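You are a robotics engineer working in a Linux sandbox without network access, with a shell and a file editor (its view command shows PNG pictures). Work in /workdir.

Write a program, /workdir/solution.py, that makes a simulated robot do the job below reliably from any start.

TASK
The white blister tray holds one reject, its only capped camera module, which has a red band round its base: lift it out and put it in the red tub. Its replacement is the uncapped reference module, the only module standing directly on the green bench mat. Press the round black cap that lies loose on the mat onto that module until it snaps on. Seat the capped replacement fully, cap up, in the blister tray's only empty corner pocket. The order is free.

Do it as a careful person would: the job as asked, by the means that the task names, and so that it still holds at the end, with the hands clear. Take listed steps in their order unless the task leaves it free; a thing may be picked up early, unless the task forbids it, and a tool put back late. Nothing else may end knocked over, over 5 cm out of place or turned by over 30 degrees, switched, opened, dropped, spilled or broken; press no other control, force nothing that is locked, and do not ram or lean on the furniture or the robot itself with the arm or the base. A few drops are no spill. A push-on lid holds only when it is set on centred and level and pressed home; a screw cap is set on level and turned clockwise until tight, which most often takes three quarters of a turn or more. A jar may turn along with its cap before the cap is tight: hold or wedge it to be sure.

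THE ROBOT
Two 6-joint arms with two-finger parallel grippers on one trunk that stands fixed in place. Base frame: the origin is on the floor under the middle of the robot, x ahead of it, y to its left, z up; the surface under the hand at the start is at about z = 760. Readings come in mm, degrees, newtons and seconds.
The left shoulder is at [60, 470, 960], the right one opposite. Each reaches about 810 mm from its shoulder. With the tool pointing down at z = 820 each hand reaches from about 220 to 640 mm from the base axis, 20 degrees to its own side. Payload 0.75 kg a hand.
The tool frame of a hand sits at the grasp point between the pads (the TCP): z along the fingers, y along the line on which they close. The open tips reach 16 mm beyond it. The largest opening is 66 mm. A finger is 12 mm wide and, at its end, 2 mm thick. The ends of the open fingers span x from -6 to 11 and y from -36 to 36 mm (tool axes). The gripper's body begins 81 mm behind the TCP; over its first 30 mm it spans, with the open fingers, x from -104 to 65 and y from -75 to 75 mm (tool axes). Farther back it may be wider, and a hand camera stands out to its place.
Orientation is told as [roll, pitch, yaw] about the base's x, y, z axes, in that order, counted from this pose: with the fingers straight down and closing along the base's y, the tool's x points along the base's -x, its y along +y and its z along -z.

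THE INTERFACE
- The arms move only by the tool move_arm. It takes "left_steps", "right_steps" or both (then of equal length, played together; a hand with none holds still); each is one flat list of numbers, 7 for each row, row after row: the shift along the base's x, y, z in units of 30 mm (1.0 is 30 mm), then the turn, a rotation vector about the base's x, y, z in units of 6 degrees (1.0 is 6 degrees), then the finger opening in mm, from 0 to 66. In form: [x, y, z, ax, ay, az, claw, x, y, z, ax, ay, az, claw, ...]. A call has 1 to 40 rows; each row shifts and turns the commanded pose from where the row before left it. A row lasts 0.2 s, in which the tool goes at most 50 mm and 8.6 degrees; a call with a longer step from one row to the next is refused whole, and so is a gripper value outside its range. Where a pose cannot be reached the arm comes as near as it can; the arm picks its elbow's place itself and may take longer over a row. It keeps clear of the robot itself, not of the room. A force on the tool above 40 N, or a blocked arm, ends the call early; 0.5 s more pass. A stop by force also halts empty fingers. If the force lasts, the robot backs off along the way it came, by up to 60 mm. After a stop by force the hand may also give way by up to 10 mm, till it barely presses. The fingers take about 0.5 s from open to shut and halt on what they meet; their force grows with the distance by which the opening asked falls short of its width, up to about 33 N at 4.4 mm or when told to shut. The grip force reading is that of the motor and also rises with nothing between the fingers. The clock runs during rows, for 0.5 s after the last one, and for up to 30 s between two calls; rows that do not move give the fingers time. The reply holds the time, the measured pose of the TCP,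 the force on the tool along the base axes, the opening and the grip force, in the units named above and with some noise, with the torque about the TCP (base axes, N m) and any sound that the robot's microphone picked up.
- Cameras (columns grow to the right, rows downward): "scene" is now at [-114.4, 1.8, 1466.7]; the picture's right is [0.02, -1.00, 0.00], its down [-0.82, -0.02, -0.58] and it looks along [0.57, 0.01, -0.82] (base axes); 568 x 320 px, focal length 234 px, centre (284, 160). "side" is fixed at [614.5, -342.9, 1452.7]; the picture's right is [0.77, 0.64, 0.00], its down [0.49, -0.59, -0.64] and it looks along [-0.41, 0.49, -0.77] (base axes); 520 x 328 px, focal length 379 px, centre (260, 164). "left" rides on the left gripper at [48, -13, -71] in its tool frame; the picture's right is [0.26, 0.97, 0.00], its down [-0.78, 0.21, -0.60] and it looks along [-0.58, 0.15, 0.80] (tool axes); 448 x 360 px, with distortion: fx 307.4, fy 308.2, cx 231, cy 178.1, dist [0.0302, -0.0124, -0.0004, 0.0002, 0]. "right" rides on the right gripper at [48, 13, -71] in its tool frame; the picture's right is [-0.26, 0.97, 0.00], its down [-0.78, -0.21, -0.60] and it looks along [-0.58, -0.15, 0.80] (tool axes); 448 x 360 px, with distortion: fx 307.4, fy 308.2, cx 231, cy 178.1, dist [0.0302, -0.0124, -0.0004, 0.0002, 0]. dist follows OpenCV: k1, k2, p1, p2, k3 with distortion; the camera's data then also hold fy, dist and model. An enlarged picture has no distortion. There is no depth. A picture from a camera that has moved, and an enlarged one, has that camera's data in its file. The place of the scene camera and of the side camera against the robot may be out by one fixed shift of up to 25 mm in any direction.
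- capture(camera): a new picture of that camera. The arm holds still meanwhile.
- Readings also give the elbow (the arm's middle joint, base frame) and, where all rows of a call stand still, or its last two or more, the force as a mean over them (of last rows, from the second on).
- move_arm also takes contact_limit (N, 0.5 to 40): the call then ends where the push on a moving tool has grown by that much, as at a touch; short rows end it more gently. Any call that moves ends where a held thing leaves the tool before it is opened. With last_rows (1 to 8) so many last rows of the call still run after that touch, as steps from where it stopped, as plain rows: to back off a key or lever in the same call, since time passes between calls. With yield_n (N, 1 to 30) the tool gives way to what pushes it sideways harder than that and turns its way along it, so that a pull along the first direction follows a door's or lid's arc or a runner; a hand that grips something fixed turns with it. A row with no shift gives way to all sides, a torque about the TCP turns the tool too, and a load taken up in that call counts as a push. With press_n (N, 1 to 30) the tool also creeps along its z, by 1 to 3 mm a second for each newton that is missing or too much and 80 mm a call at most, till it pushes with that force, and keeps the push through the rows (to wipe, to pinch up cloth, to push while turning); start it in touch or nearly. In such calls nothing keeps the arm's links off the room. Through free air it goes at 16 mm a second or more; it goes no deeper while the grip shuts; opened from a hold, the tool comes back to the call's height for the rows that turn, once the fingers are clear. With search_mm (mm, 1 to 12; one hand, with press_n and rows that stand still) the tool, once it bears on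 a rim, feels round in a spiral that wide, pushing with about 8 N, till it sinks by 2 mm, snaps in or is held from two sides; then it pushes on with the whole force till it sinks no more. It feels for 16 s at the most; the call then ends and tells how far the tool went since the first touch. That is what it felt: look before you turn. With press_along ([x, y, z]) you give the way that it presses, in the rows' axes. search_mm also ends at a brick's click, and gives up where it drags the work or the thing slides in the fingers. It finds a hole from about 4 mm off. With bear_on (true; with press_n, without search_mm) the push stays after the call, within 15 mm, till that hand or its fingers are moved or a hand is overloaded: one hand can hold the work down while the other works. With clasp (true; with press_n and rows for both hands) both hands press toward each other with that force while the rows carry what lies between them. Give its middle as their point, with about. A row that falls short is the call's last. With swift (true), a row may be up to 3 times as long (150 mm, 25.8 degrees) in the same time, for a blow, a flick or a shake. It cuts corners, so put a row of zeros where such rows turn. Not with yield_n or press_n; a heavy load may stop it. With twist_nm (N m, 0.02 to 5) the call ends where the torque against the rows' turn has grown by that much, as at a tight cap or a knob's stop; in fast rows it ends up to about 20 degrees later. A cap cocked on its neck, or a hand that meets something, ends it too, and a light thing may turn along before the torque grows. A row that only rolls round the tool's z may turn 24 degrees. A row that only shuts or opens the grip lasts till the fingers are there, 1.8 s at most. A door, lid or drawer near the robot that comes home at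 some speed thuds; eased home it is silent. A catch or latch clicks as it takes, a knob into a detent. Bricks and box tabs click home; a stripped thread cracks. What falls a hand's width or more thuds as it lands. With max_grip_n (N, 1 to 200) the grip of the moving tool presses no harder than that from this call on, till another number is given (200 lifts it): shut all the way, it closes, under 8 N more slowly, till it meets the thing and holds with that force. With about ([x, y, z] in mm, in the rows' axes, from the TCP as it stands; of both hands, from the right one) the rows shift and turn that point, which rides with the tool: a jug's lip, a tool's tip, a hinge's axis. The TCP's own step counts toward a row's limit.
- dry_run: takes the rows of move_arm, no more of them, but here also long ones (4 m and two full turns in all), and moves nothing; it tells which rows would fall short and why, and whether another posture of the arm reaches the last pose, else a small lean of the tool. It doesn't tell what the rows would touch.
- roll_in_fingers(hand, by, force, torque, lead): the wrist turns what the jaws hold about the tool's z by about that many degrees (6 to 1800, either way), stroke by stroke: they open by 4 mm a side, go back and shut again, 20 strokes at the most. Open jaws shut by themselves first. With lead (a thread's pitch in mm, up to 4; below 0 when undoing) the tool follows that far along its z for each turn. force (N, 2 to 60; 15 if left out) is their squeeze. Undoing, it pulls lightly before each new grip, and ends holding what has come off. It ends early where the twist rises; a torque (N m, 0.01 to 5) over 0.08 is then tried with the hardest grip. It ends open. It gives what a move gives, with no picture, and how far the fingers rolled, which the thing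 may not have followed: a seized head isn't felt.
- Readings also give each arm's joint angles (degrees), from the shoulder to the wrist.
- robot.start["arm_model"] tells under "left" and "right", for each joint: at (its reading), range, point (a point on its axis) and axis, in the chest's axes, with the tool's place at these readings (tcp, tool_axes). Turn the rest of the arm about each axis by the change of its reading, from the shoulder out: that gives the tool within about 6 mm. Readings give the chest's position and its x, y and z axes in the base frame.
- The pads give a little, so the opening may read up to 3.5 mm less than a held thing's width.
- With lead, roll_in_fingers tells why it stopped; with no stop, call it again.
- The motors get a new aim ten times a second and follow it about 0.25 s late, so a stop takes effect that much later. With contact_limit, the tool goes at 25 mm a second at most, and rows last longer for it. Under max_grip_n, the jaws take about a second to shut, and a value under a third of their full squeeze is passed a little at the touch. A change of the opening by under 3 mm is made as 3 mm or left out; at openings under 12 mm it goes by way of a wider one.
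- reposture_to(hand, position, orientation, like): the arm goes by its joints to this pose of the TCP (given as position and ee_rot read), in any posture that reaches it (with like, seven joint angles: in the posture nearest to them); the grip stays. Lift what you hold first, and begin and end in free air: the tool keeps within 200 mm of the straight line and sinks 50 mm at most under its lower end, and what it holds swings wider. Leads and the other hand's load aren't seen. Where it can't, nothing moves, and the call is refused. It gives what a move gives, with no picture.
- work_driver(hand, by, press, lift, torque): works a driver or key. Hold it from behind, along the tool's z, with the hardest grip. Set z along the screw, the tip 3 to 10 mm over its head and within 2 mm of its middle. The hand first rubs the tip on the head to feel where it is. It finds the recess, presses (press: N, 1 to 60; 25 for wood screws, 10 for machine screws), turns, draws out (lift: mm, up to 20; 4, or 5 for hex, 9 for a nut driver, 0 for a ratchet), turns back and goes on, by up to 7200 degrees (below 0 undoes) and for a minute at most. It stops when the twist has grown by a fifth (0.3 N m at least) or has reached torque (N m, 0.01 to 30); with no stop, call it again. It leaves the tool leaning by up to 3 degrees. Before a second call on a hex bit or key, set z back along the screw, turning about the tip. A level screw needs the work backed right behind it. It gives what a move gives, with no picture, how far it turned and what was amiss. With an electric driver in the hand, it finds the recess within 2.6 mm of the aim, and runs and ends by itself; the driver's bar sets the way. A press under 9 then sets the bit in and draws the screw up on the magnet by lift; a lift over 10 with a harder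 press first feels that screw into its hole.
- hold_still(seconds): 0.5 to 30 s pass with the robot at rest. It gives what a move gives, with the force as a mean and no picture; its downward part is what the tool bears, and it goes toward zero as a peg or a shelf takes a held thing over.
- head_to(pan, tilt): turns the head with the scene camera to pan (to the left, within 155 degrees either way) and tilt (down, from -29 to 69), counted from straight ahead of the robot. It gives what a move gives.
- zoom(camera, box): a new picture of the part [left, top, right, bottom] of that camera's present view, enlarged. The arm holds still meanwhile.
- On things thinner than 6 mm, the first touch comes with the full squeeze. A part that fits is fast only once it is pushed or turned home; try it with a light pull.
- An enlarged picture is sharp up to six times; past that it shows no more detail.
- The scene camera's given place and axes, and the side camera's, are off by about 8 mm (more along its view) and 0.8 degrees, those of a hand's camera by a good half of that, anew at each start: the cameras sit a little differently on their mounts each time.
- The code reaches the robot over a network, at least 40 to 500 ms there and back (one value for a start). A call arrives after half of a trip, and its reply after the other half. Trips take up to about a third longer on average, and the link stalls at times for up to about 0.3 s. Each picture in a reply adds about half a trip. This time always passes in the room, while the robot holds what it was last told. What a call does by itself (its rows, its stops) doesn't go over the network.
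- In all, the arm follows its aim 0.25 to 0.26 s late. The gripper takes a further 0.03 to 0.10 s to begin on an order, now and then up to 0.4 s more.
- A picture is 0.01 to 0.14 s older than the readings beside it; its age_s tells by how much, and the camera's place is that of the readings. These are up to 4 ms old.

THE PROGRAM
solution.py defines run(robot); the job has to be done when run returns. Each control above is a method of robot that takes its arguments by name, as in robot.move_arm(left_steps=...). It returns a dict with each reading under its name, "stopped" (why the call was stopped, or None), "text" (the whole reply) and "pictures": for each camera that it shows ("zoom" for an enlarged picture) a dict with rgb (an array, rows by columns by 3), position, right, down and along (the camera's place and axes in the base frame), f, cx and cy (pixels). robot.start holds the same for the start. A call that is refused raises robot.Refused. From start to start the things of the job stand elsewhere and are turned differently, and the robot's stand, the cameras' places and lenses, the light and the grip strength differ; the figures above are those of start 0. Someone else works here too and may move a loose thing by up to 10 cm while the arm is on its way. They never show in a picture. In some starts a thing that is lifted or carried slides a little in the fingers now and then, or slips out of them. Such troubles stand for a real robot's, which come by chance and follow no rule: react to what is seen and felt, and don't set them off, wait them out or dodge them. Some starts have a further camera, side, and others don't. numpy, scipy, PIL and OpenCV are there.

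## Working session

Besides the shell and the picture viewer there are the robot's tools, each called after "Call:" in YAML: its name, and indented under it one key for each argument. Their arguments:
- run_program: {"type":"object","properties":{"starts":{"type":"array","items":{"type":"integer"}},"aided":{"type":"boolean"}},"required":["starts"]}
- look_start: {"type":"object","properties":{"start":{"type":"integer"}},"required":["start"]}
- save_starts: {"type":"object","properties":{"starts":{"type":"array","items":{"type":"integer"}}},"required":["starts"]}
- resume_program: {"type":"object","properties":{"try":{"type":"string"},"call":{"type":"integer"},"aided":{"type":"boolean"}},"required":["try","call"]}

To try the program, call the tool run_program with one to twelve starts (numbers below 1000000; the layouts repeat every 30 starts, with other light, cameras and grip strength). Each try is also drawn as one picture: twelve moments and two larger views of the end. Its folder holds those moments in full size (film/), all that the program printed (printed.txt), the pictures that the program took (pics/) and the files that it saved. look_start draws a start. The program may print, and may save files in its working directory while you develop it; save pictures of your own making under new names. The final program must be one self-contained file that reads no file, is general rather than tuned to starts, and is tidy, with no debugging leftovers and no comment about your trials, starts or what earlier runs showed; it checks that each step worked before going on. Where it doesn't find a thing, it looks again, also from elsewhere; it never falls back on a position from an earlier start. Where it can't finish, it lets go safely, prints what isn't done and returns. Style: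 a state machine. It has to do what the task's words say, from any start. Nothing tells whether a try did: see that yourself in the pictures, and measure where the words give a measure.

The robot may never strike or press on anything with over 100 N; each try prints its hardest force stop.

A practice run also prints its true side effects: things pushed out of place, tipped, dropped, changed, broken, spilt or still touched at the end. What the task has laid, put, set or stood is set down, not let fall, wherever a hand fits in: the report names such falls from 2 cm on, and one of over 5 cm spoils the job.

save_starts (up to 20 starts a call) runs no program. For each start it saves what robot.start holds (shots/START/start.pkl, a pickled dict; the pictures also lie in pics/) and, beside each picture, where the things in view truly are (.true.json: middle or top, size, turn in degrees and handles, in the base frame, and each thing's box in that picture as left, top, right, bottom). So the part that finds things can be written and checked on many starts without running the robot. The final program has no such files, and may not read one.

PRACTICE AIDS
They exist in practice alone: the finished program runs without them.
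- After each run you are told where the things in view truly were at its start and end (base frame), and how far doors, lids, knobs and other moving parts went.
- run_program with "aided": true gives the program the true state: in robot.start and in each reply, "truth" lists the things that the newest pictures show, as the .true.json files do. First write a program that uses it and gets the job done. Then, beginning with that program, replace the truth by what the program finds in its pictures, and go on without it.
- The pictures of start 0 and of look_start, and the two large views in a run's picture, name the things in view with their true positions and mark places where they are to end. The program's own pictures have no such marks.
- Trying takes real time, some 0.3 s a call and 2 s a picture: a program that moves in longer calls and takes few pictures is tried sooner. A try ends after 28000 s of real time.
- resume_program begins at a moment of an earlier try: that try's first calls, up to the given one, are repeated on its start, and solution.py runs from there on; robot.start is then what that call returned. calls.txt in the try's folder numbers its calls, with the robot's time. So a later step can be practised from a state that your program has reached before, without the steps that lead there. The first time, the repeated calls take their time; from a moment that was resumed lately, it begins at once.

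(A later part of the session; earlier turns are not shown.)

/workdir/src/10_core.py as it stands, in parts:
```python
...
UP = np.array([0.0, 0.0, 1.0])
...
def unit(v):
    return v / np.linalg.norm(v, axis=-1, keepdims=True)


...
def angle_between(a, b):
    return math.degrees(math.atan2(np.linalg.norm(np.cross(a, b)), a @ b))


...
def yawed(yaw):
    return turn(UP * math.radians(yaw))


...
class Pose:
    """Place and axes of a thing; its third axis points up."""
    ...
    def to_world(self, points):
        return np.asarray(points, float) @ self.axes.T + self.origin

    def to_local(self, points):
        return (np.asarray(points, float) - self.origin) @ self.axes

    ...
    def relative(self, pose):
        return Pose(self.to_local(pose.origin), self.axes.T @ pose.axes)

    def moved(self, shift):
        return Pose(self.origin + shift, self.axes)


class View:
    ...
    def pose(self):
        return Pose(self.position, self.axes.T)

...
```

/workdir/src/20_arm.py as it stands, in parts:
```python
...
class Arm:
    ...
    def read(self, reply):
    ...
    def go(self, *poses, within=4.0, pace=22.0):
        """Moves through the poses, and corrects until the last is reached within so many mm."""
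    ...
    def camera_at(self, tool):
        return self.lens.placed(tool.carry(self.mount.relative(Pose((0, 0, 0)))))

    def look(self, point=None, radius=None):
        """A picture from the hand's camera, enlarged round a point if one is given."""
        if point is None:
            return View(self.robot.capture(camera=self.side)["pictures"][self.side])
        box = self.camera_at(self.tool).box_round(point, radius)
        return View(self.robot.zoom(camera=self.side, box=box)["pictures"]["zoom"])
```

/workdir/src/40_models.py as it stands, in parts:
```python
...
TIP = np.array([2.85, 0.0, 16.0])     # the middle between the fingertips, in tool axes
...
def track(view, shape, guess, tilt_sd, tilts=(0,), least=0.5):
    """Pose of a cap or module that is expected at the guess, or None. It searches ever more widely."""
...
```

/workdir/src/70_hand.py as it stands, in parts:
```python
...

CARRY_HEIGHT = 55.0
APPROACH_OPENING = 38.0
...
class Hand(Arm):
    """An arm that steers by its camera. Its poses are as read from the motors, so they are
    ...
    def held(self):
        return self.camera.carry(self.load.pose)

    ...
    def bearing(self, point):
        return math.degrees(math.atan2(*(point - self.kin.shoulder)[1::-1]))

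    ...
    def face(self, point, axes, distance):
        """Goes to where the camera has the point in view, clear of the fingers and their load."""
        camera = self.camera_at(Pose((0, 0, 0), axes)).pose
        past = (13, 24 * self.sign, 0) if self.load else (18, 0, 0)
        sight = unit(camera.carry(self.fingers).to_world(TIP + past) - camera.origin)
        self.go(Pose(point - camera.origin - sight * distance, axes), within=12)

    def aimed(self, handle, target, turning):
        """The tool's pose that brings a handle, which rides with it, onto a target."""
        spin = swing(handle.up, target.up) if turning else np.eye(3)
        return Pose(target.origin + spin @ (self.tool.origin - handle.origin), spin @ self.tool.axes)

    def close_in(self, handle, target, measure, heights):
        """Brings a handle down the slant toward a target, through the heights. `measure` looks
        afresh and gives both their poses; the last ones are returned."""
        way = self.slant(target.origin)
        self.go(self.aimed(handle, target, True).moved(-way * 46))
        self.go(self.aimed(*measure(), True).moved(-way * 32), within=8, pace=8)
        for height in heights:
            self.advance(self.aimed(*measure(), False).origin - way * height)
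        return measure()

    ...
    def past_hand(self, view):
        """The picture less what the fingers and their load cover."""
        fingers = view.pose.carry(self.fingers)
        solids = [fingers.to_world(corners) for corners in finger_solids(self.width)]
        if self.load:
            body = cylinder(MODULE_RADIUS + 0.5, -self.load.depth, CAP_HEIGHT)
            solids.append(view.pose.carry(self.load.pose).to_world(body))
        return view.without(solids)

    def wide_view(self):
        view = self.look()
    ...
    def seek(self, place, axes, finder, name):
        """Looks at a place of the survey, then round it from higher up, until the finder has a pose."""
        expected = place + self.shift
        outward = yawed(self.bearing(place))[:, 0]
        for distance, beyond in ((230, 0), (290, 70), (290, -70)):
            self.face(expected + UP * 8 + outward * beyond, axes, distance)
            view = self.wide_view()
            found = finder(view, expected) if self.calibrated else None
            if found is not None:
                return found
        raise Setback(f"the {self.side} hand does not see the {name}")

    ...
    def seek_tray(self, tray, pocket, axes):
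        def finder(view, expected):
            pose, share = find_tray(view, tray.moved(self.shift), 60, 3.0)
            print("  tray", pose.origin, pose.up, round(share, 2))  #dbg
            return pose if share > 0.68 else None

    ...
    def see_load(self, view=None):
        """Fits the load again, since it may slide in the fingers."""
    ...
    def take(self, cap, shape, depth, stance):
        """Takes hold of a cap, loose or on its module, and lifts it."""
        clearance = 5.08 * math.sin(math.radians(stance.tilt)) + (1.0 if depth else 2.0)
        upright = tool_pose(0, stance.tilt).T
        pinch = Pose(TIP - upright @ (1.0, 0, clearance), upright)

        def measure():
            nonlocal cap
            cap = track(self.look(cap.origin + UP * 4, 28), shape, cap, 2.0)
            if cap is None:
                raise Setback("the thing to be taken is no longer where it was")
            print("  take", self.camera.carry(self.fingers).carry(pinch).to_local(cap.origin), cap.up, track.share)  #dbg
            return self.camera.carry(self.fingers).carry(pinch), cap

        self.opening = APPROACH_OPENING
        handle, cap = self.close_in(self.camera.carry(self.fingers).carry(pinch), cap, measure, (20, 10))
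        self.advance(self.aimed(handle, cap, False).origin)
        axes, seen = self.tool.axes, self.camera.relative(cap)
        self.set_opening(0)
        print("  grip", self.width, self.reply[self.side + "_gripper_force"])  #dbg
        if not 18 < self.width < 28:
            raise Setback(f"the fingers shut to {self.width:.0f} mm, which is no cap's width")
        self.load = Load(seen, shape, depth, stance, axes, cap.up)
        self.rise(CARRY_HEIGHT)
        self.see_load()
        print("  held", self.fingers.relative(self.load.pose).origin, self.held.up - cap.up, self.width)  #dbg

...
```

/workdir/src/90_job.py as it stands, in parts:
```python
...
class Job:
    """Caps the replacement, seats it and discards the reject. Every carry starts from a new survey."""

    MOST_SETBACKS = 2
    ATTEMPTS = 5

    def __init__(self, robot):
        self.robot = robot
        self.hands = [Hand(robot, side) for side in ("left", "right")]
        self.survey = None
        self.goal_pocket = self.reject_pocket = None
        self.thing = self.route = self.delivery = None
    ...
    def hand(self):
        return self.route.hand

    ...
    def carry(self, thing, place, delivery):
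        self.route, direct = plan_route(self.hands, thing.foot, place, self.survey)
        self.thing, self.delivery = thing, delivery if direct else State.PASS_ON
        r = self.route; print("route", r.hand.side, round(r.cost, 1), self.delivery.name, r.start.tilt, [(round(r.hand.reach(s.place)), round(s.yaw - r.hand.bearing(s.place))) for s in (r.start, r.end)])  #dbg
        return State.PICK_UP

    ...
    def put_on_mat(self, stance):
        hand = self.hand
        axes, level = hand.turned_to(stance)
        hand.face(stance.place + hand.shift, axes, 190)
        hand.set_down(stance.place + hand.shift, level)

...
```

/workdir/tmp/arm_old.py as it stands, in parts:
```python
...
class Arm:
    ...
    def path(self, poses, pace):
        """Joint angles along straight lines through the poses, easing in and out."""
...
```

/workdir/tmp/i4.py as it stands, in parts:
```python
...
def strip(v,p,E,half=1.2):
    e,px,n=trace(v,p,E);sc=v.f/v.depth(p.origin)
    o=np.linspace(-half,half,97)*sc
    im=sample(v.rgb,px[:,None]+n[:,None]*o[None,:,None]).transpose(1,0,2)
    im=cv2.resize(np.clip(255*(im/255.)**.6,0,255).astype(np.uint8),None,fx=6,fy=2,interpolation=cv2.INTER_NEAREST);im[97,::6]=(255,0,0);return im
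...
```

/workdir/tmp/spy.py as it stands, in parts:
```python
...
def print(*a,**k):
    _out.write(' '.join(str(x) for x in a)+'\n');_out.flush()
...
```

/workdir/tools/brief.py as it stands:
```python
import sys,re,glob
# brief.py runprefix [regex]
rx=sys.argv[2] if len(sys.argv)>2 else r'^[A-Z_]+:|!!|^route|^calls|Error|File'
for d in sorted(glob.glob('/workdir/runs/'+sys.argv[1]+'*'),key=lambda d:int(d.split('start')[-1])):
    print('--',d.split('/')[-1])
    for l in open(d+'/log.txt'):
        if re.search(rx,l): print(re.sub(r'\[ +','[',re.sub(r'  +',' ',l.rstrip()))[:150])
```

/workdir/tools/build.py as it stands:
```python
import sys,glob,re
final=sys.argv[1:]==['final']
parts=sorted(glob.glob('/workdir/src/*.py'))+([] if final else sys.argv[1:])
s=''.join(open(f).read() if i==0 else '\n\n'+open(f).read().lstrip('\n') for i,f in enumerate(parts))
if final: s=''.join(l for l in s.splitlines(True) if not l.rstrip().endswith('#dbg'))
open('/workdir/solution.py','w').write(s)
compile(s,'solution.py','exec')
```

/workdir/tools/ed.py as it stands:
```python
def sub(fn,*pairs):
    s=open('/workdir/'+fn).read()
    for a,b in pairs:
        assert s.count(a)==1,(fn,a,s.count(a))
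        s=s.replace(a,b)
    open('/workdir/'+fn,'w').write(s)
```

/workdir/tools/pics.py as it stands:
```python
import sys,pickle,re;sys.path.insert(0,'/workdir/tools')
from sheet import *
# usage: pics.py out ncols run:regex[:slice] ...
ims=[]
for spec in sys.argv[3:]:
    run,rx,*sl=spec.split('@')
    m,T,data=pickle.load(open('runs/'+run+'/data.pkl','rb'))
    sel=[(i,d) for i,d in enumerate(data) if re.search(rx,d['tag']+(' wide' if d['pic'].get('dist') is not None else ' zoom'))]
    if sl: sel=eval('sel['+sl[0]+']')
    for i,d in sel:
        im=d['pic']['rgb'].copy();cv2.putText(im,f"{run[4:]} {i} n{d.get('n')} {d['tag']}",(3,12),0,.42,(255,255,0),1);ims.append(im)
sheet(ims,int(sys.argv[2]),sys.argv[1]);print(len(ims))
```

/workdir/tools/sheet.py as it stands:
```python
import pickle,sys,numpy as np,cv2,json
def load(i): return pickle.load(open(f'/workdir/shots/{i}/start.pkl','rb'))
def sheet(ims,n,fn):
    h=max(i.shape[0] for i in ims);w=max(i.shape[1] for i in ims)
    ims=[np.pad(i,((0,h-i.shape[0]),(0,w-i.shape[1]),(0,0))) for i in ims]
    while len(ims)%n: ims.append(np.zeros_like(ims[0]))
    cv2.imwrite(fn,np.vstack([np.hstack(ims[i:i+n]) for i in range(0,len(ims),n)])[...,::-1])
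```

```bash
cd /workdir && cat > tools/grips.py <<'EOF'
import sys,re,glob
for pre in sys.argv[1:]:
  for d in sorted(glob.glob('/workdir/runs/'+pre+'*'),key=lambda d:int(d.split('start')[-1])):
    out=[];route=''
    for l in open(d+'/log.txt'):
        if l.startswith('route'): p=l.split();route=p[1][0]+':'+p[3][:4]+p[4]
        if l.startswith('  grip'): out.append(f"| {route} w{l.split()[1]}")
        if l.startswith('  held'):
            a=re.findall(r'\[(.*?)\]',l);x=[float(v) for v in a[0].split()];u=[float(v) for v in a[1].split()]
            out.append(f"x{x[0]:.0f} z{x[2]:.1f} t{57*(u[0]**2+u[1]**2)**.5:.0f}")
        if l.startswith('  slid'): out.append('~'+re.sub(r' +',' ',l[6:].strip()))
        if '!!' in l and 'left the tool' in l: out.append('DROP'+re.search(r'row (\d+)',l)[1])
    print(d.split('/')[-1][2:].replace('start',''),*out)
EOF
python3 tools/grips.py 016 017 018 019; grep -vE "tub|adv|identify" runs/019_start15/log.txt | sed -E 's/ +/ /g' | awk '/== PRESS_CAP/{f=1} f' | cut -c1-120
```

```text
6_5 | l:PRES20 w24.2 x5 z13.2 t9 | r:SEAT20 w23.4 x7 z18.8 t1 | r:DISC20 w23.0 x5 z18.6 t1 | r:DISC20 w23.0 x4 z19.5 t1 | r:DISC20 w23.0 x5 z19.1 t1 | r:DISC20 w23.4 x6 z18.0 t0 | r:DISC20 w23.0 x5 z18.8 t0 | r:DISC20 w23.0 x5 z19.1 t0 | r:DISC20 w23.4 x5 z18.3 t0 | r:DISC20 w23.4 x5 z18.1 t1 | r:DISC20 w23.0 x5 z19.1 t1
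6_8 | l:PRES20 w25.0 x4 z16.4 t5 | l:SEAT20 w23.3 x3 z18.7 t1 | l:DISC28 w23.1 x4 z19.9 t1
7_0 | l:PRES12 w23.5 x6 z17.3 t7 | r:SEAT16 w23.0 x3 z19.0 t0 | r:DISC20 w23.0 x3 z18.5 t1
7_1 | l:PRES20 w23.7 x3 z15.5 t8 | l:SEAT20 w23.1 x6 z17.8 t1 | r:DISC24 w22.9 x4 z19.8 t1
7_3 | l:PRES20 w19.4 x5 z23.1 t1 | l:SEAT28 w23.1 x5 z19.4 t1 | r:DISC24 w22.8 x5 z20.1 t1
7_5 | l:PRES20 w23.4 x7 z19.1 t4 | r:SEAT20 w23.0 x6 z19.6 t1 | r:SEAT20 w23.4 x5 z18.1 t1 | r:SEAT20 w23.0 x5 z18.2 t1 | r:SEAT20 w23.4 x7 z18.7 t1
7_6 | l:PRES12 w24.3 x4 z17.0 t5
7_14 | l:PRES20 w23.1 x4 z18.7 t4 | l:PRES20 w23.3 x5 z17.5 t5 | l:PASS24 w23.0 x4 z18.6 t1 | r:SEAT20 w24.6 x6 z18.5 t0
8_2 | l:PRES24 w23.1 x3 z18.4 t2 | r:SEAT28 w23.2 x0 z20.4 t1 | r:DISC20 w23.0 x4 z18.9 t2
8_4 | l:PRES20 w23.3 x5 z17.5 t4 | l:SEAT20 w23.3 x5 z18.0 t1 | r:DISC20 w24.0 x6 z17.8 t0
8_5 | l:PRES20 w23.8 x6 z14.4 t12 | r:SEAT20 w23.0 x6 z19.0 t2 | r:DISC20 w23.0 x5 z18.4 t1
8_6 | l:PRES12 w24.3 x4 z16.9 t3 | l:PASS12 w23.0 x3 z16.7 t1 | l:PRES20 w23.0 x5 z20.2 t3 | l:SEAT32 w23.0 x4 z20.3 t1 | r:DISC40 w22.7 DROP6
8_7 | l:PRES24 w23.0 x4 z19.8 t4 | r:SEAT20 w24.1 x5 z18.4 t1 | r:DISC20 w23.2 x6 z17.9 t1
8_14 | l:PRES20 w23.4 x3 z16.7 t6 | l:PASS24 w23.1 x5 z17.9 t2 | r:SEAT20 w24.6 x5 z18.3 t1 | r:DISC20 w23.2 x3 z19.3 t1
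9_9 | l:PRES20 w23.1 x6 z18.4 t6 | l:PRES24 w23.1 x6 z20.5 t6 | r:SEAT20 w24.7 x5 z18.3 t1 | r:DISC20 w23.1 DROP7
9_10 | l:PRES16 w23.4 x2 z15.3 t7 | l:SEAT20 w22.9 x2 z17.8 t0 | r:DISC24 w22.9 x4 z18.5 t0
9_11 | l:PRES20 w23.0 x4 z20.2 t2 DROP14
9_12 | l:PRES24 w23.0 x7 z20.9 t1 | l:PASS12 w24.5 x4 z17.2 t2 | l:PRES24 w22.3 DROP3 | l:PRES24 w19.6 x6 z22.7 t4
9_13 | l:PRES16 w24.8 x4 z17.3 t7 DROP4
9_15 | l:PASS24 w23.1 x7 z18.3 t1 | r:PRES20 w24.5 x6 z13.8 t16 | r:SEAT20 w23.1 x8 z20.7 t5
9_16 | l:PRES20 w24.3 x3 z14.7 t13 | l:PRES20 w23.0 x4 z19.3 t1 DROP9
9_17 | l:PRES24 w23.2 x4 z16.6 t7 | r:SEAT20 w22.9 x4 z19.7 t1 | r:DISC20 w22.9 x5 z19.2 t1
9_18 | l:PRES20 w23.0 x3 z20.2 t1 | l:PASS28 w23.0 x4 z19.6 t1 | r:SEAT28 w23.0 x-1 z21.1 t4 | r:DISC20 w23.0 x4 z19.3 t0
9_19 | l:PRES20 w23.1 x4 z19.5 t1 | l:SEAT20 w23.1 x4 z18.5 t0 | r:DISC28 w24.4 x4 z18.1 t0
== PRESS_CAP t=64/90
 cand replacement [453.38 -38.22 780.51] [460.32 -38.39 768.85] [ 0.00 -0.04 1.00] 0.88
 press [-25.45 2.44 63.47] [ 0.01 -0.01 0.00] (8, 0.92) T[-19 -17 61] 0 0
 press [-16.12 -5.63 51.09] [ 0.00 -0.00 0.00] (3, 0.92) T[ -6 -15 48] 0 0
 press [-10.00 -6.76 40.69] [ 0.00 -0.00 0.00] (3, 0.93) T[ -1 -11 37] 0 0
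 press [-4.31 -3.64 31.30] [ 0.00 0.00 0.00] (3, 0.92) T[ 0 -5 27] 0 0
 press [-2.83 -0.82 24.93] [ 0.01 -0.00 0.00] (3, 0.91) T[-1 -2 21] 0 0
 press [ 0.88 -0.27 17.03] [ 0.00 -0.00 0.00] (3, 0.79) T[ 1 1 12] 0 0
 snk right [ 0.08 0.05 -2.50] [-0.22 -0.05 1.50] 594
 press [ 0.12 -0.30 15.85] [ 0.01 -0.00 0.00] (3, 0.82) T[ 1 1 11] 0 0
 push 3 [471.70 -40.30 795.30] [-4.60 -4.80 10.40] False
 push 6 [472.10 -40.30 795.00] [ 6.90 5.10 13.90] False
 push 9 [472.60 -40.50 794.90] [ 10.90 7.00 21.50] False
 push 12 [473.00 -41.00 794.60] [ 14.40 9.30 24.50] False
 push 15 [473.10 -41.80 794.40] [ 11.60 8.50 28.20] False
== SURVEY t=64/126
survey [ 494.90 -223.36 771.00] [ 315.00 65.00 760.00] CAPPED[460 -38] UNCLEAR[ 206 364]
route right 0.0 SEAT 20 [(589, 0), (457, 0)]
== PICK_UP t=64/130
 cand capped module [471.38 -32.50 776.85] [461.65 -37.81 787.85] [ 0.02 -0.03 1.00] 0.87
 take [ 26.54 3.00 -49.85] [ 0.02 -0.03 1.00] (8, 0.91)
 take [ 13.33 5.71 -32.74] [ 0.02 -0.03 1.00] (3, 0.9)
 take [ 8.71 4.78 -21.64] [ 0.02 -0.03 1.00] (3, 0.89)
 take [ 5.44 0.92 -9.94] [ 0.02 -0.03 1.00] (3, 0.85)
 grip 23.1 22.6
 held [ 8.02 0.33 20.71] [ 0.01 0.08 -0.00] 23.1
== SEAT t=64/158
 tray [ 492.05 -227.76 773.29] [ 0.02 -0.03 1.00] 0.63
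 tray [ 489.18 -223.90 771.83] [ 0.02 -0.04 1.00] 0.68
 tray [ 485.65 -161.75 775.72] [ 0.03 -0.06 1.00] 0.43
SEAT: the right hand does not see the tray
== RECOVER t=64/170
 snk right [ 0.00 0.00 -3.50] [ 0.80 -1.31 0.60] 587
 lower 2.9 [-1.00 -2.00 5.30]
 snk right [ 0.00 0.00 -3.50] [ 0.07 -0.07 -0.40] 588
 lower 3.9 [-4.70 -6.60 5.20]
 snk right [ 0.00 0.00 -3.50] [ 1.00 0.25 3.30] 588
 lower 0.2 [-6.60 -6.30 7.10]
== SURVEY t=64/195
survey [ 494.90 -223.37 771.00] [ 315.00 65.00 760.00] MODULE[460 -36] UNCLEAR[ 206 364]
SURVEY: the cap and the replacement are not both in sight
== RECOVER t=64/198
== SURVEY t=64/198
survey [ 494.90 -223.36 771.00] [ 315.00 65.00 760.00] MODULE[460 -36] UNCLEAR[ 206 364]
SURVEY: the cap and the replacement are not both in sight
calls 139 pics 62 cpu 14
```

```bash
cd /workdir && cat > tools/entries.py <<'EOF'
import sys,re,glob,numpy as np
np.set_printoptions(precision=1,suppress=True,floatmode='fixed',sign=' ')
V=lambda s:np.array(s.split(),float)
for pre in sys.argv[1:]:
  for d in sorted(glob.glob('/workdir/runs/'+pre+'*'),key=lambda d:int(d.split('start')[-1])):
    L=open(d+'/log.txt').read().split('\n')
    for i,l in enumerate(L[:-3]):
        if l.startswith('  press') and L[i+1].startswith('    adv') and L[i+2].startswith('  press'):
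            a=V(re.findall(r'\[(.*?)\]',l)[0])
            if a[2]>27.5: continue
            s,e=map(V,re.findall(r'\[(.*?)\]',L[i+1]));b=V(re.findall(r'\[(.*?)\]',L[i+2])[0])
            if a[2]+s[2]>19.5: continue
            print(d.split('/')[-1][2:].replace('start',''),L[i+1].split()[1][0],L[i+1].split()[-1],a,'e',e,'->',b,L[i+2].split(']')[-1])
EOF
python3 tools/entries.py 018 019
```

```text
8_2 l 634 [-2.2 -1.3 24.0] e [ 3.0 -0.6  2.6] -> [ 4.1 -1.1 20.2]  0 0
8_2 l 634 [-2.4 -1.3 24.5] e [-1.0  0.4 -0.3] -> [ 0.4 -0.3 17.2]  0 0
8_4 l 603 [-3.3 -1.0 24.2] e [-0.0  0.5  0.2] -> [  0.5   1.8  17.0]  0 1
8_5 l 623 [-1.9 -0.9 24.4] e [ 0.5  0.1  0.2] -> [ 1.8 -0.2 17.4]  0 1
8_6 l 511 [-0.3 -1.0 24.5] e [ 0.7 -1.1  2.9] -> [ 1.4 -0.4 17.3]  6 1
8_6 l 508 [-0.6 -1.1 23.9] e [ 0.5  0.6  0.1] -> [  1.8   1.8  17.6]  0 0
8_7 l 632 [-2.7 -1.7 25.2] e [ 0.4 -0.0  2.2] -> [ 1.5 -0.9 19.9]  1 1
8_7 l 632 [-2.8 -1.9 24.8] e [ 0.3 -0.0 -0.4] -> [ 1.8 -1.0 17.5]  0 1
8_14 l 479 [-1.2 -1.1 25.2] e [ 0.4 -0.7 -0.2] -> [ 1.1 -1.0 17.5]  0 1
9_9 l 622 [-2.5 -0.1 24.5] e [-0.1 -0.7  0.4] -> [ 0.6 -0.1 17.9]  0 0
9_10 l 527 [-1.7 -0.8 24.4] e [ 0.3 -0.3 -0.2] -> [  1.4   0.8  17.1]  0 1
9_12 l 605 [-1.3 -0.4 24.9] e [-0.5 -0.1  2.7] -> [-0.7 -0.2 19.6]  2 1
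9_12 l 605 [-1.7 -2.0 24.3] e [-0.1  0.7  1.5] -> [  0.5   1.3  19.6]  0 1
9_12 l 607 [-2.2 -2.0 25.1] e [-0.4  0.7  1.3] -> [  0.8   1.2  18.7]  0 1
9_12 l 607 [-2.1 -2.3 25.0] e [ 0.5 -1.8  2.6] -> [ 1.0 -1.0 20.0]  1 1
9_15 r 594 [-2.8 -0.8 24.9] e [ 0.4  0.1 -0.7] -> [ 0.9 -0.3 17.0]  0 0
9_16 l 607 [-1.6 -1.4 24.1] e [ 1.8 -0.5  2.6] -> [ 3.8 -0.7 20.0]  0 1
9_16 l 607 [-2.0 -1.2 24.9] e [ 1.4  0.0  2.8] -> [ 3.1 -0.3 20.0]  0 1
9_16 l 606 [-1.0 -1.6 25.2] e [ 0.7 -0.1  2.9] -> [ 2.5 -0.5 16.7]  6 0
9_16 l 608 [-1.7 -1.1 23.5] e [ 1.5 -0.6  2.6] -> [ 3.6 -1.1 20.1]  0 1
9_16 l 609 [-2.2 -1.5 24.5] e [ 1.5 -0.2  2.7] -> [ 3.6 -0.3 20.1]  0 1
9_17 l 641 [-2.8 -1.0 24.0] e [ 1.1  0.1  2.5] -> [  3.3   0.2  20.2]  0 0
9_17 l 640 [-1.6 -1.5 24.3] e [ 0.2 -0.2  0.3] -> [  1.2   0.3  17.8]  0 0
9_18 l 516 [-2.1 -0.7 25.2] e [ 2.1  0.3 -0.3] -> [  4.0   0.7  17.1]  0 0
9_19 l 491 [-1.8 -1.4 24.8] e [ 0.8 -0.2 -0.1] -> [  2.3   0.2  17.0]  0 0
```

```bash
cd /workdir && python3 - <<'EOF'
import sys;sys.path.insert(0,'tools')
from ed import sub
sub('src/70_hand.py',
("CARRY_HEIGHT = 55.0","CARRY_HEIGHT = 48.0"),
('''        """Goes to where the camera has the point in view, clear of the fingers and their load."""
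        camera = self.camera_at(Pose((0, 0, 0), axes)).pose
        past = (13, 24 * self.sign, 0) if self.load else (18, 0, 0)
        sight = unit(camera.carry(self.fingers).to_world(TIP + past) - camera.origin)
        self.go(Pose(point - camera.origin - sight * distance, axes), within=12)
''','''        """Goes to where the camera has the point in view, clear of the fingers."""
        camera = self.camera_at(Pose((0, 0, 0), axes)).pose
        sight = unit(camera.carry(self.fingers).to_world(TIP + (18, 0, 0)) - camera.origin)
        self.go(Pose(point - camera.origin - sight * distance, axes), within=12)

    def hover(self, point, axes):
        """Carries the load, low over the bench, to just short of a point."""
        foot = self.tool.to_local(self.held.to_world(-UP * self.load.depth))
        short = yawed(self.bearing(point)) @ (-26, -10, CARRY_HEIGHT)
        self.go(Pose(point + short - axes @ foot, axes), within=8, pace=16)
'''),
('''            self.face(expected + UP * 8 + outward * beyond, axes, distance)
''','''            if self.load:
                self.hover(expected + outward * beyond / 3, axes)
                self.see_load()
            else:
                self.face(expected + UP * 8 + outward * beyond, axes, distance)
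'''),
('''        self.go(self.aimed(handle, target, True).moved(-way * 46))
''','''        self.go(self.aimed(handle, target, True).moved(-way * 40))
'''),
('.moved(-way * 32)','.moved(-way * 29)'),
("return pose if share > 0.68 else None","return pose if share > 0.58 else None"),
("+ (1.0 if depth else 2.0)","+ (0.0 if depth else 1.3)"),
)
sub('src/90_job.py',("MOST_SETBACKS = 2","MOST_SETBACKS = 1"),
("        hand.face(stance.place + hand.shift, axes, 190)\n","        hand.hover(stance.place + hand.shift, axes)\n"))
EOF
cat > tmp/watch.py <<'EOF'
_play=Hand.play
def _watch(self,*a,**k):
    _play(self,*a,**k)
    if self.load and self.width>15:
        v=self.look(self.held.origin+UP*2,24)
        p=track(v,cap_edges,v.pose.carry(self.load.pose),3.0,(-7,0,7))
        if p is None: print('  slid lost');return
        r=self.fingers.relative(v.pose.relative(p));old=getattr(self.load,'was',None)
        if old is None or np.linalg.norm(r.origin-old.origin)>0.9 or angle_between(r.up,old.up)>2.5:
            print('  slid',self.robot.n,r.origin.round(1),round(angle_between(r.up,old.up)) if old else '',self.width,'h',round(self.tool.origin[2]-776));self.load.was=r
Hand.play=_watch
EOF
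python3 tools/build.py tmp/watch.py tmp/spy.py
```

```text
(no output)
```

Call:
run_program:
  starts: [6,9,11,12,13,16]
  aided: true

```text
start 6: the program ran to its end; ended at 290 s after 218 calls; force stops 0; side effects: reject module/cap is still touched; picture: runs/020_start6/film.png
truly, at the start (base frame, mm): red-banded reject module middle [432.0, -153.0, 771.0], turned -90.0 degrees; reject tub middle [362.0, 100.0, 777.0], turned -96.0 degrees; reference module middle [481.0, 178.0, 770.0], turned 30.0 degrees; fourth end pocket top [432.0, -86.0, 761.0], turned 90.0 degrees; round cap middle [470.0, 130.0, 766.0], turned -90.0 degrees; round cap middle [432.0, -153.0, 778.0], turned -90.0 degrees; camera module middle [432.0, -220.0, 771.0], turned 90.0 degrees; camera module middle [431.0, -254.0, 771.0], turned 89.0 degrees; camera module middle [466.0, -221.0, 771.0], turned 88.0 degrees; camera module middle [500.0, -120.0, 771.0], turned 90.0 degrees; camera module middle [500.0, -154.0, 771.0], turned 88.0 degrees; camera module middle [499.0, -86.0, 771.0], turned 91.0 degrees; camera module middle [499.0, -187.0, 771.0], turned 98.0 degrees; camera module middle [466.0, -254.0, 771.0], turned 85.0 degrees; camera module middle [500.0, -221.0, 771.0], turned 93.0 degrees; camera module middle [534.0, -119.0, 771.0], turned 90.0 degrees
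truly, at the end (base frame, mm): red-banded reject module middle [342.0, 55.0, 819.0], turned -79.0 degrees; reject tub middle [362.0, 100.0, 777.0], turned -96.0 degrees; reference module middle [431.0, -85.0, 771.0], turned 18.0 degrees; fourth end pocket top [432.0, -85.0, 761.0], turned 90.0 degrees; round cap middle [342.0, 55.0, 826.0], turned -78.0 degrees; round cap middle [431.0, -85.0, 778.0], turned -117.0 degrees; camera module middle [499.0, -85.0, 771.0], turned 91.0 degrees; camera module middle [499.0, -119.0, 771.0], turned 90.0 degrees; camera module middle [532.0, -85.0, 771.0], turned 89.0 degrees; camera module middle [533.0, -118.0, 771.0], turned 90.0 degrees; camera module middle [499.0, -153.0, 771.0], turned 88.0 degrees; camera module middle [566.0, -85.0, 771.0], turned 85.0 degrees; camera module middle [532.0, -153.0, 771.0], turned 95.0 degrees; camera module middle [567.0, -119.0, 771.0], turned 90.0 degrees; camera module middle [431.0, -219.0, 771.0], turned 90.0 degrees; camera module middle [498.0, -186.0, 771.0], turned 98.0 degrees

start 9: the program ran to its end; ended at 76 s after 72 calls; force stops 0; side effects: reference module/cap is still touched; picture: runs/020_start9/film.png
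truly, at the start (base frame, mm): red-banded reject module middle [382.0, -203.0, 771.0], turned -90.0 degrees; reject tub middle [316.0, 27.0, 777.0], turned -125.0 degrees; reference module middle [319.0, -100.0, 770.0], turned -128.0 degrees; fourth end pocket top [382.0, -136.0, 761.0], turned 90.0 degrees; round cap middle [382.0, -203.0, 778.0], turned -90.0 degrees; camera module middle [382.0, -270.0, 771.0], turned 90.0 degrees; camera module middle [416.0, -271.0, 771.0], turned 88.0 degrees; camera module middle [381.0, -304.0, 771.0], turned 89.0 degrees; camera module middle [416.0, -304.0, 771.0], turned 85.0 degrees; camera module middle [450.0, -271.0, 771.0], turned 93.0 degrees; camera module middle [449.0, -237.0, 771.0], turned 98.0 degrees; camera module middle [450.0, -305.0, 771.0], turned 97.0 degrees; camera module middle [450.0, -204.0, 771.0], turned 88.0 degrees; camera module middle [484.0, -271.0, 771.0], turned 90.0 degrees; camera module middle [483.0, -237.0, 771.0], turned 98.0 degrees; camera module middle [483.0, -304.0, 771.0], turned 86.0 degrees
truly, at the end (base frame, mm): red-banded reject module middle [382.0, -203.0, 771.0], turned -90.0 degrees; reject tub middle [372.0, -19.0, 777.0], turned -125.0 degrees; reference module middle [321.0, -101.0, 772.0], turned -128.0 degrees; fourth end pocket top [382.0, -136.0, 761.0], turned 90.0 degrees; round cap middle [321.0, -102.0, 786.0], turned 41.0 degrees; round cap middle [382.0, -203.0, 778.0], turned -90.0 degrees; camera module middle [449.0, -136.0, 771.0], turned 91.0 degrees; camera module middle [450.0, -170.0, 771.0], turned 90.0 degrees; camera module middle [450.0, -204.0, 771.0], turned 88.0 degrees; camera module middle [483.0, -136.0, 771.0], turned 89.0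 degrees; camera module middle [484.0, -169.0, 771.0], turned 90.0 degrees; camera module middle [382.0, -270.0, 771.0], turned 90.0 degrees; camera module middle [449.0, -237.0, 771.0], turned 98.0 degrees; camera module middle [483.0, -204.0, 771.0], turned 95.0 degrees; camera module middle [416.0, -271.0, 771.0], turned 88.0 degrees; camera module middle [517.0, -136.0, 771.0], turned 85.0 degrees

start 11: the program ran to its end; ended at 184 s after 224 calls; force stops 0; side effects: none; picture: runs/020_start11/film.png
truly, at the start (base frame, mm): red-banded reject module middle [382.0, -103.0, 771.0], turned -90.0 degrees; reject tub middle [368.0, 49.0, 777.0], turned 84.0 degrees; reference module middle [297.0, 163.0, 770.0], turned 65.0 degrees; fourth end pocket top [382.0, -36.0, 761.0], turned 90.0 degrees; round cap middle [382.0, -103.0, 778.0], turned -90.0 degrees; camera module middle [382.0, -170.0, 771.0], turned 90.0 degrees; camera module middle [416.0, -171.0, 771.0], turned 88.0 degrees; camera module middle [381.0, -205.0, 771.0], turned 89.0 degrees; camera module middle [450.0, -104.0, 771.0], turned 88.0 degrees; camera module middle [449.0, -137.0, 771.0], turned 98.0 degrees; camera module middle [416.0, -204.0, 771.0], turned 85.0 degrees; camera module middle [450.0, -70.0, 771.0], turned 90.0 degrees; camera module middle [450.0, -171.0, 771.0], turned 93.0 degrees; round cap middle [420.0, 180.0, 766.0], turned -90.0 degrees; camera module middle [449.0, -36.0, 771.0], turned 91.0 degrees; camera module middle [450.0, -205.0, 771.0], turned 97.0 degrees
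truly, at the end (base frame, mm): red-banded reject module middle [372.0, 54.0, 774.0], turned -77.0 degrees; reject tub middle [368.0, 49.0, 777.0], turned 84.0 degrees; reference module middle [386.0, -31.0, 771.0], turned 49.0 degrees; fourth end pocket top [385.0, -32.0, 761.0], turned 89.0 degrees; camera module middle [382.0, -201.0, 771.0], turned 88.0 degrees; camera module middle [417.0, -201.0, 771.0], turned 85.0 degrees; camera module middle [383.0, -167.0, 771.0], turned 89.0 degrees; camera module middle [450.0, -202.0, 771.0], turned 96.0 degrees; camera module middle [417.0, -167.0, 771.0], turned 87.0 degrees; camera module middle [451.0, -168.0, 771.0], turned 92.0 degrees; camera module middle [484.0, -202.0, 771.0], turned 85.0 degrees; camera module middle [485.0, -169.0, 771.0], turned 89.0 degrees; camera module middle [451.0, -134.0, 771.0], turned 97.0 degrees; camera module middle [518.0, -203.0, 771.0], turned 90.0 degrees; round cap middle [372.0, 54.0, 781.0], turned -77.0 degrees; camera module middle [484.0, -135.0, 771.0], turned 97.0 degrees

start 12: the program ran to its end; ended at 287 s after 347 calls; force stops 0; side effects: reject module/cap is still touched; picture: runs/020_start12/film.png
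truly, at the start (base frame, mm): red-banded reject module middle [382.0, -203.0, 771.0], turned -90.0 degrees; reject tub middle [307.0, 25.0, 777.0], turned -52.0 degrees; reference module middle [498.0, 50.0, 770.0], turned 11.0 degrees; fourth end pocket top [382.0, -136.0, 761.0], turned 90.0 degrees; round cap middle [420.0, 80.0, 766.0], turned -90.0 degrees; camera module middle [416.0, -271.0, 771.0], turned 88.0 degrees; camera module middle [416.0, -304.0, 771.0], turned 85.0 degrees; camera module middle [450.0, -271.0, 771.0], turned 93.0 degrees; camera module middle [382.0, -270.0, 771.0], turned 90.0 degrees; camera module middle [450.0, -305.0, 771.0], turned 97.0 degrees; camera module middle [381.0, -305.0, 771.0], turned 89.0 degrees; round cap middle [382.0, -203.0, 778.0], turned -90.0 degrees; camera module middle [449.0, -237.0, 771.0], turned 98.0 degrees; camera module middle [484.0, -271.0, 771.0], turned 90.0 degrees; camera module middle [483.0, -304.0, 771.0], turned 86.0 degrees; camera module middle [483.0, -237.0, 771.0], turned 98.0 degrees
truly, at the end (base frame, mm): red-banded reject module middle [297.0, -24.0, 817.0], turned -66.0 degrees; reject tub middle [307.0, 25.0, 777.0], turned -52.0 degrees; reference module middle [384.0, -134.0, 771.0], turned -8.0 degrees; fourth end pocket top [383.0, -135.0, 761.0], turned 90.0 degrees; round cap middle [298.0, -24.0, 824.0], turned -66.0 degrees; round cap middle [384.0, -134.0, 778.0], turned -108.0 degrees; camera module middle [450.0, -136.0, 771.0], turned 91.0 degrees; camera module middle [451.0, -170.0, 771.0], turned 90.0 degrees; camera module middle [484.0, -136.0, 771.0], turned 89.0 degrees; camera module middle [450.0, -203.0, 771.0], turned 88.0 degrees; camera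 module middle [484.0, -169.0, 771.0], turned 90.0 degrees; camera module middle [518.0, -136.0, 771.0], turned 85.0 degrees; camera module middle [382.0, -270.0, 771.0], turned 90.0 degrees; camera module middle [483.0, -204.0, 771.0], turned 95.0 degrees; camera module middle [450.0, -237.0, 771.0], turned 98.0 degrees; camera module middle [518.0, -170.0, 771.0], turned 90.0 degrees

start 13: the program ran to its end; ended at 230 s after 265 calls; force stops 0; side effects: reject module/cap is still touched; picture: runs/020_start13/film.png
truly, at the start (base frame, mm): red-banded reject module middle [382.0, -3.0, 771.0], turned -90.0 degrees; reject tub middle [307.0, 215.0, 777.0], turned -131.0 degrees; reference module middle [474.0, 231.0, 770.0], turned 85.0 degrees; fourth end pocket top [382.0, 64.0, 761.0], turned 90.0 degrees; round cap middle [382.0, -3.0, 778.0], turned -90.0 degrees; camera module middle [382.0, -70.0, 771.0], turned 90.0 degrees; camera module middle [381.0, -104.0, 771.0], turned 89.0 degrees; camera module middle [416.0, -71.0, 771.0], turned 88.0 degrees; camera module middle [416.0, -104.0, 771.0], turned 85.0 degrees; camera module middle [450.0, -71.0, 771.0], turned 93.0 degrees; camera module middle [449.0, -37.0, 771.0], turned 98.0 degrees; camera module middle [450.0, -105.0, 771.0], turned 97.0 degrees; camera module middle [450.0, -4.0, 771.0], turned 88.0 degrees; camera module middle [450.0, 30.0, 771.0], turned 90.0 degrees; camera module middle [484.0, -71.0, 771.0], turned 90.0 degrees; camera module middle [483.0, -37.0, 771.0], turned 98.0 degrees
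truly, at the end (base frame, mm): red-banded reject module middle [270.0, 242.0, 820.0], turned -80.0 degrees; reject tub middle [307.0, 215.0, 777.0], turned -131.0 degrees; reference module middle [385.0, 60.0, 771.0], turned 67.0 degrees; fourth end pocket top [384.0, 61.0, 761.0], turned 90.0 degrees; round cap middle [269.0, 242.0, 827.0], turned -80.0 degrees; round cap middle [385.0, 60.0, 778.0], turned -93.0 degrees; camera module middle [451.0, 61.0, 771.0], turned 91.0 degrees; camera module middle [485.0, 62.0, 771.0], turned 89.0 degrees; camera module middle [452.0, 27.0, 771.0], turned 90.0 degrees; camera module middle [486.0, 28.0, 771.0], turned 90.0 degrees; camera module middle [519.0, 62.0, 771.0], turned 85.0 degrees; camera module middle [452.0, -6.0, 771.0], turned 89.0 degrees; camera module middle [485.0, -6.0, 771.0], turned 95.0 degrees; camera module middle [520.0, 28.0, 771.0], turned 90.0 degrees; camera module middle [452.0, -40.0, 771.0], turned 99.0 degrees; camera module middle [384.0, -73.0, 771.0], turned 90.0 degrees

start 16: the program ran to its end; ended at 91 s after 75 calls; force stops 0; side effects: none; picture: runs/020_start16/film.png
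truly, at the start (base frame, mm): red-banded reject module middle [432.0, -153.0, 771.0], turned -90.0 degrees; reject tub middle [328.0, -34.0, 777.0], turned -15.0 degrees; reference module middle [493.0, 40.0, 770.0], turned -90.0 degrees; fourth end pocket top [432.0, -86.0, 761.0], turned 90.0 degrees; round cap middle [432.0, -153.0, 778.0], turned -90.0 degrees; camera module middle [432.0, -220.0, 771.0], turned 90.0 degrees; camera module middle [431.0, -255.0, 771.0], turned 89.0 degrees; camera module middle [466.0, -221.0, 771.0], turned 88.0 degrees; camera module middle [466.0, -254.0, 771.0], turned 85.0 degrees; camera module middle [499.0, -187.0, 771.0], turned 98.0 degrees; camera module middle [500.0, -154.0, 771.0], turned 88.0 degrees; camera module middle [500.0, -221.0, 771.0], turned 93.0 degrees; round cap middle [470.0, 130.0, 766.0], turned -90.0 degrees; camera module middle [500.0, -120.0, 771.0], turned 90.0 degrees; camera module middle [500.0, -255.0, 771.0], turned 97.0 degrees; camera module middle [499.0, -86.0, 771.0], turned 91.0 degrees
truly, at the end (base frame, mm): red-banded reject module middle [432.0, -153.0, 771.0], turned -90.0 degrees; reject tub middle [328.0, -34.0, 777.0], turned -15.0 degrees; reference module middle [539.0, -27.0, 770.0], turned -8.0 degrees; fourth end pocket top [432.0, -86.0, 761.0], turned 90.0 degrees; round cap middle [538.0, -27.0, 778.0], turned -30.0 degrees; camera module middle [499.0, -86.0, 771.0], turned 91.0 degrees; camera module middle [533.0, -86.0, 771.0], turned 89.0 degrees; camera module middle [567.0, -86.0, 771.0], turned 85.0 degrees; camera module middle [500.0, -120.0, 771.0], turned 90.0 degrees; camera module middle [534.0, -119.0, 771.0], turned 90.0 degrees; camera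 module middle [601.0, -86.0, 771.0], turned 96.0 degrees; round cap middle [657.0, -1.0, 785.0], turned 80.0 degrees; camera module middle [657.0, -1.0, 778.0], turned 80.0 degrees; round cap middle [664.0, 34.0, 785.0], turned -150.0 degrees; camera module middle [664.0, 34.0, 778.0], turned -150.0 degrees; camera module middle [567.0, -120.0, 771.0], turned 90.0 degrees
```

```bash
cd /workdir && python3 tools/brief.py 020 '^[A-Z_]+:|!!|^route|^calls|Error|File|slid|grip'
```

```text
-- 020_start6
route left 2.8 PRESS_CAP 12 [(531, -15), (510, -15)]
 grip 24.3 33.0
 slid 25 [3.80 0.00 16.40] 24.3 h 48
 slid 60 [3.80 -0.10 14.90] 2 24.6 h 13
 !! 61 heard: snap
route left 2.2 SEAT 32 [(507, -15), (672, 0)]
 grip 24.3 32.9
 slid 87 [4.50 -0.40 16.60] 24.3 h 58
route right 0.3 DISCARD 24 [(479, 0), (635, 0)]
 grip 23.0 33.0
 slid 152 [2.50 0.20 18.90] 23.0 h 58
DISCARD: the right hand does not see the tub
route right 0.6 DISCARD 24 [(416, -15), (635, 0)]
 grip 23.0 32.6
 slid 205 [3.20 0.30 17.70] 23.0 h 59
DISCARD: the right hand does not see the tub
calls 218 pics 128 cpu 20
-- 020_start9
route left 0.1 PRESS_CAP 20 [(527, 0), (619, 0)]
 grip 24.2 33.1
 !! stopped 22 stopped in row 8 (left hand): the held thing left the tool; the commanded pose is now the measured one
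PICK_UP: the left arm was stopped: stopped in row 8 (left hand): the held thing left the tool; the commanded pose is now the measured one
route left 1.5 PRESS_CAP 28 [(650, 0), (619, 15)]
 grip 23.4 32.8
 slid 48 [5.00 -0.20 14.80] 23.1 h 55
 slid 51 [5.70 -0.20 17.70] 1 22.9 h 64
PRESS_CAP: the replacement is no longer where it was
calls 72 pics 40 cpu 8
-- 020_start11
route left 0.1 PRESS_CAP 20 [(472, 0), (397, 0)]
 grip 23.8 22.1
 slid 24 [5.70 0.60 15.60] 23.8 h 55
 !! 56 heard: snap
route right 2.0 SEAT 32 [(671, 0), (541, 15)]
 grip 23.0 21.9
 slid 83 [5.20 0.60 18.50] 23.0 h 62
route right 0.0 DISCARD 20 [(493, 0), (602, 0)]
 grip 23.8 22.2
 slid 199 [5.70 0.60 17.20] 23.8 h 66
calls 224 pics 139 cpu 20
-- 020_start12
route left 0.1 PRESS_CAP 24 [(550, 0), (626, 0)]
 grip 23.1 33.2
 slid 23 [3.50 0.30 18.20] 23.1 h 54
PRESS_CAP: the cap does not go over the module
route left 0.1 PRESS_CAP 24 [(547, 0), (629, 0)]
 grip 23.1 32.9
 slid 181 [4.10 -0.50 16.60] 23.1 h 55
 !! 235 heard: snap
route right 3.0 SEAT 36 [(680, 0), (468, -15)]
 grip 23.0 32.9
 slid 262 [6.10 0.10 17.50] 23.0 h 52
route right 0.0 DISCARD 20 [(425, 0), (551, 0)]
 grip 24.0 33.3
 slid 334 [3.10 0.20 17.90] 24.0 h 62
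DISCARD: the right hand does not see the tub
calls 347 pics 215 cpu 34
-- 020_start13
route left 0.1 PRESS_CAP 16 [(381, 0), (453, 0)]
 grip 24.8 32.5
 slid 25 [3.10 -0.70 17.00] 24.8 h 54
PRESS_CAP: the replacement is no longer where it was
route left 0.1 PRESS_CAP 16 [(378, 0), (452, 0)]
 grip 24.8 33.2
 slid 119 [6.60 0.10 17.20] 23.8 h 54
 !! 153 heard: snap
route left 0.0 SEAT 20 [(454, 0), (496, 0)]
 grip 23.1 33.7
 slid 183 [3.90 -0.20 17.60] 23.1 h 62
route left 0.2 DISCARD 16 [(555, 0), (333, 0)]
 grip 24.1 33.2
 slid 250 [5.90 -0.10 17.20] 24.1 h 59
DISCARD: the left hand does not see the tub
calls 265 pics 162 cpu 23
-- 020_start16
route left 0.0 PRESS_CAP 20 [(517, 0), (592, 0)]
 grip 23.7 22.2
 slid 23 [-1.80 -0.20 16.00] 23.7 h 51
 slid 26 [-3.70 0.10 16.10] 3 22.7 h 49
 !! stopped 53 stopped in row 4 (left hand): the held thing left the tool; the commanded pose is now the measured one
PRESS_CAP: the left arm was stopped: stopped in row 4 (left hand): the held thing left the tool; the commanded pose is now the measured one
route left 0.9 SEAT 28 [(609, 0), (649, 0)]
 grip 0.0 17.1
PICK_UP: the fingers shut to 0 mm, which is no cap's width
calls 75 pics 42 cpu 11
```

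```bash
cd /workdir; for s in 16 9; do echo "-- $s"; grep -vE "tub|identify|cand" runs/020_start$s/log.txt | sed -E 's/ +/ /g' | awk '/grip/{f=1} f' | grep -vE "take \[ ?[0-9]{2}\.|adv" | cut -c1-112; done; python3 tools/pics.py tmp/a.png 4 '020_start16@PICK_UP left zoom@4:6' '020_start16@left@-8:' '020_start6@DISCARD right wide@:1' '020_start13@DISCARD left wide@:1'
```

```text
-- 16
 grip 23.7 22.2
 slid 23 [-1.80 -0.20 16.00] 23.7 h 51
 held [-1.84 -0.15 15.98] [ 0.03 0.03 -0.00] 23.7
== PRESS_CAP t=31/6
 slid 26 [-3.70 0.10 16.10] 3 22.7 h 49
 press [-18.12 -10.25 60.55] [-0.00 -0.01 -0.00] (3, 0.85) T[-22 6 57] 0 0
 press [-13.40 -5.96 49.74] [ 0.01 0.00 -0.00] (3, 0.88) T[-15 6 46] 0 0
 press [-9.93 -4.58 39.68] [ 0.01 0.00 -0.00] (3, 0.89) T[-11 4 35] 0 0
 press [-2.80 -2.93 32.25] [ 0.01 0.00 -0.00] (3, 0.9) T[-4 1 28] 0 0
 press [-3.13 -1.70 24.93] [ 0.01 0.00 -0.00] (3, 0.85) T[-3 1 20] 0 0
 press [ 0.52 -0.59 17.54] [ 0.00 0.00 0.00] (3, 0.86) T[ 1 -1 12] 0 0
 snk left [-0.07 0.08 -3.06] [-0.08 -0.22 0.16] 601
 press [-1.62 -0.86 15.42] [ 0.00 0.01 0.00] (3, 0.87) T[ 0 0 9] 0 0
 push 3 [ 487.60 47.60 787.60] [ 3.80 -4.10 9.30] False
 !! stopped 53 stopped in row 4 (left hand): the held thing left the tool; the commanded pose is now the measure
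PRESS_CAP: the left arm was stopped: stopped in row 4 (left hand): the held thing left the tool; the commanded p
== RECOVER t=60/6
== SURVEY t=64/6
survey [ 541.92 -152.80 771.00] [325.00 -15.00 760.00] CAPPED[ 499 47]
route left 0.9 SEAT 28 [(609, 0), (649, 0)]
== PICK_UP t=68/6
 take [ 4.83 1.18 -9.55] [ 0.00 -0.05 1.00] (3, 0.85)
 grip 0.0 17.1
PICK_UP: the fingers shut to 0 mm, which is no cap's width
calls 75 pics 42 cpu 11
-- 9
 grip 24.2 33.1
 !! stopped 22 stopped in row 8 (left hand): the held thing left the tool; the commanded pose is now the measure
PICK_UP: the left arm was stopped: stopped in row 8 (left hand): the held thing left the tool; the commanded pos
== RECOVER t=28/6
== SURVEY t=31/6
survey [ 512.05 -203.29 771.00] [385.00 -2.50 760.00] MODULE[331 -86] CAP[ 525 16]
route left 1.5 PRESS_CAP 28 [(650, 0), (619, 15)]
== PICK_UP t=35/6
 take [ 8.87 3.73 -20.47] [ 0.00 0.04 1.00] (3, 1.0)
 take [ 4.17 2.59 -10.30] [ 0.00 0.04 1.00] (3, 1.0)
 grip 23.4 32.8
 slid 48 [ 5.00 -0.20 14.80] 23.1 h 55
 held [ 4.97 -0.18 14.77] [ 0.03 -0.01 -0.00] 23.1
== PRESS_CAP t=59/6
 slid 51 [ 5.70 -0.20 17.70] 1 22.9 h 64
 press [-18.80 -9.82 60.15] [ 0.00 0.00 0.00] (3, 0.87) T[-18 11 57] 0 1
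 press [-14.06 -2.88 49.90] [-0.00 -0.00 0.00] (3, 0.88) T[-10 10 47] 0 1
 press [-10.73 -3.16 40.01] [-0.00 -0.01 0.00] (3, 0.91) T[-8 7 36] 0 2
 press [-6.47 -3.21 32.23] [-0.00 -0.01 0.00] (3, 0.88) T[-6 4 28] 0 1
 press [-3.13 -0.93 25.40] [-0.00 -0.00 -0.00] (3, 0.85) T[-3 2 21] 0 1
PRESS_CAP: the replacement is no longer where it was
calls 72 pics 40 cpu 8
12
```

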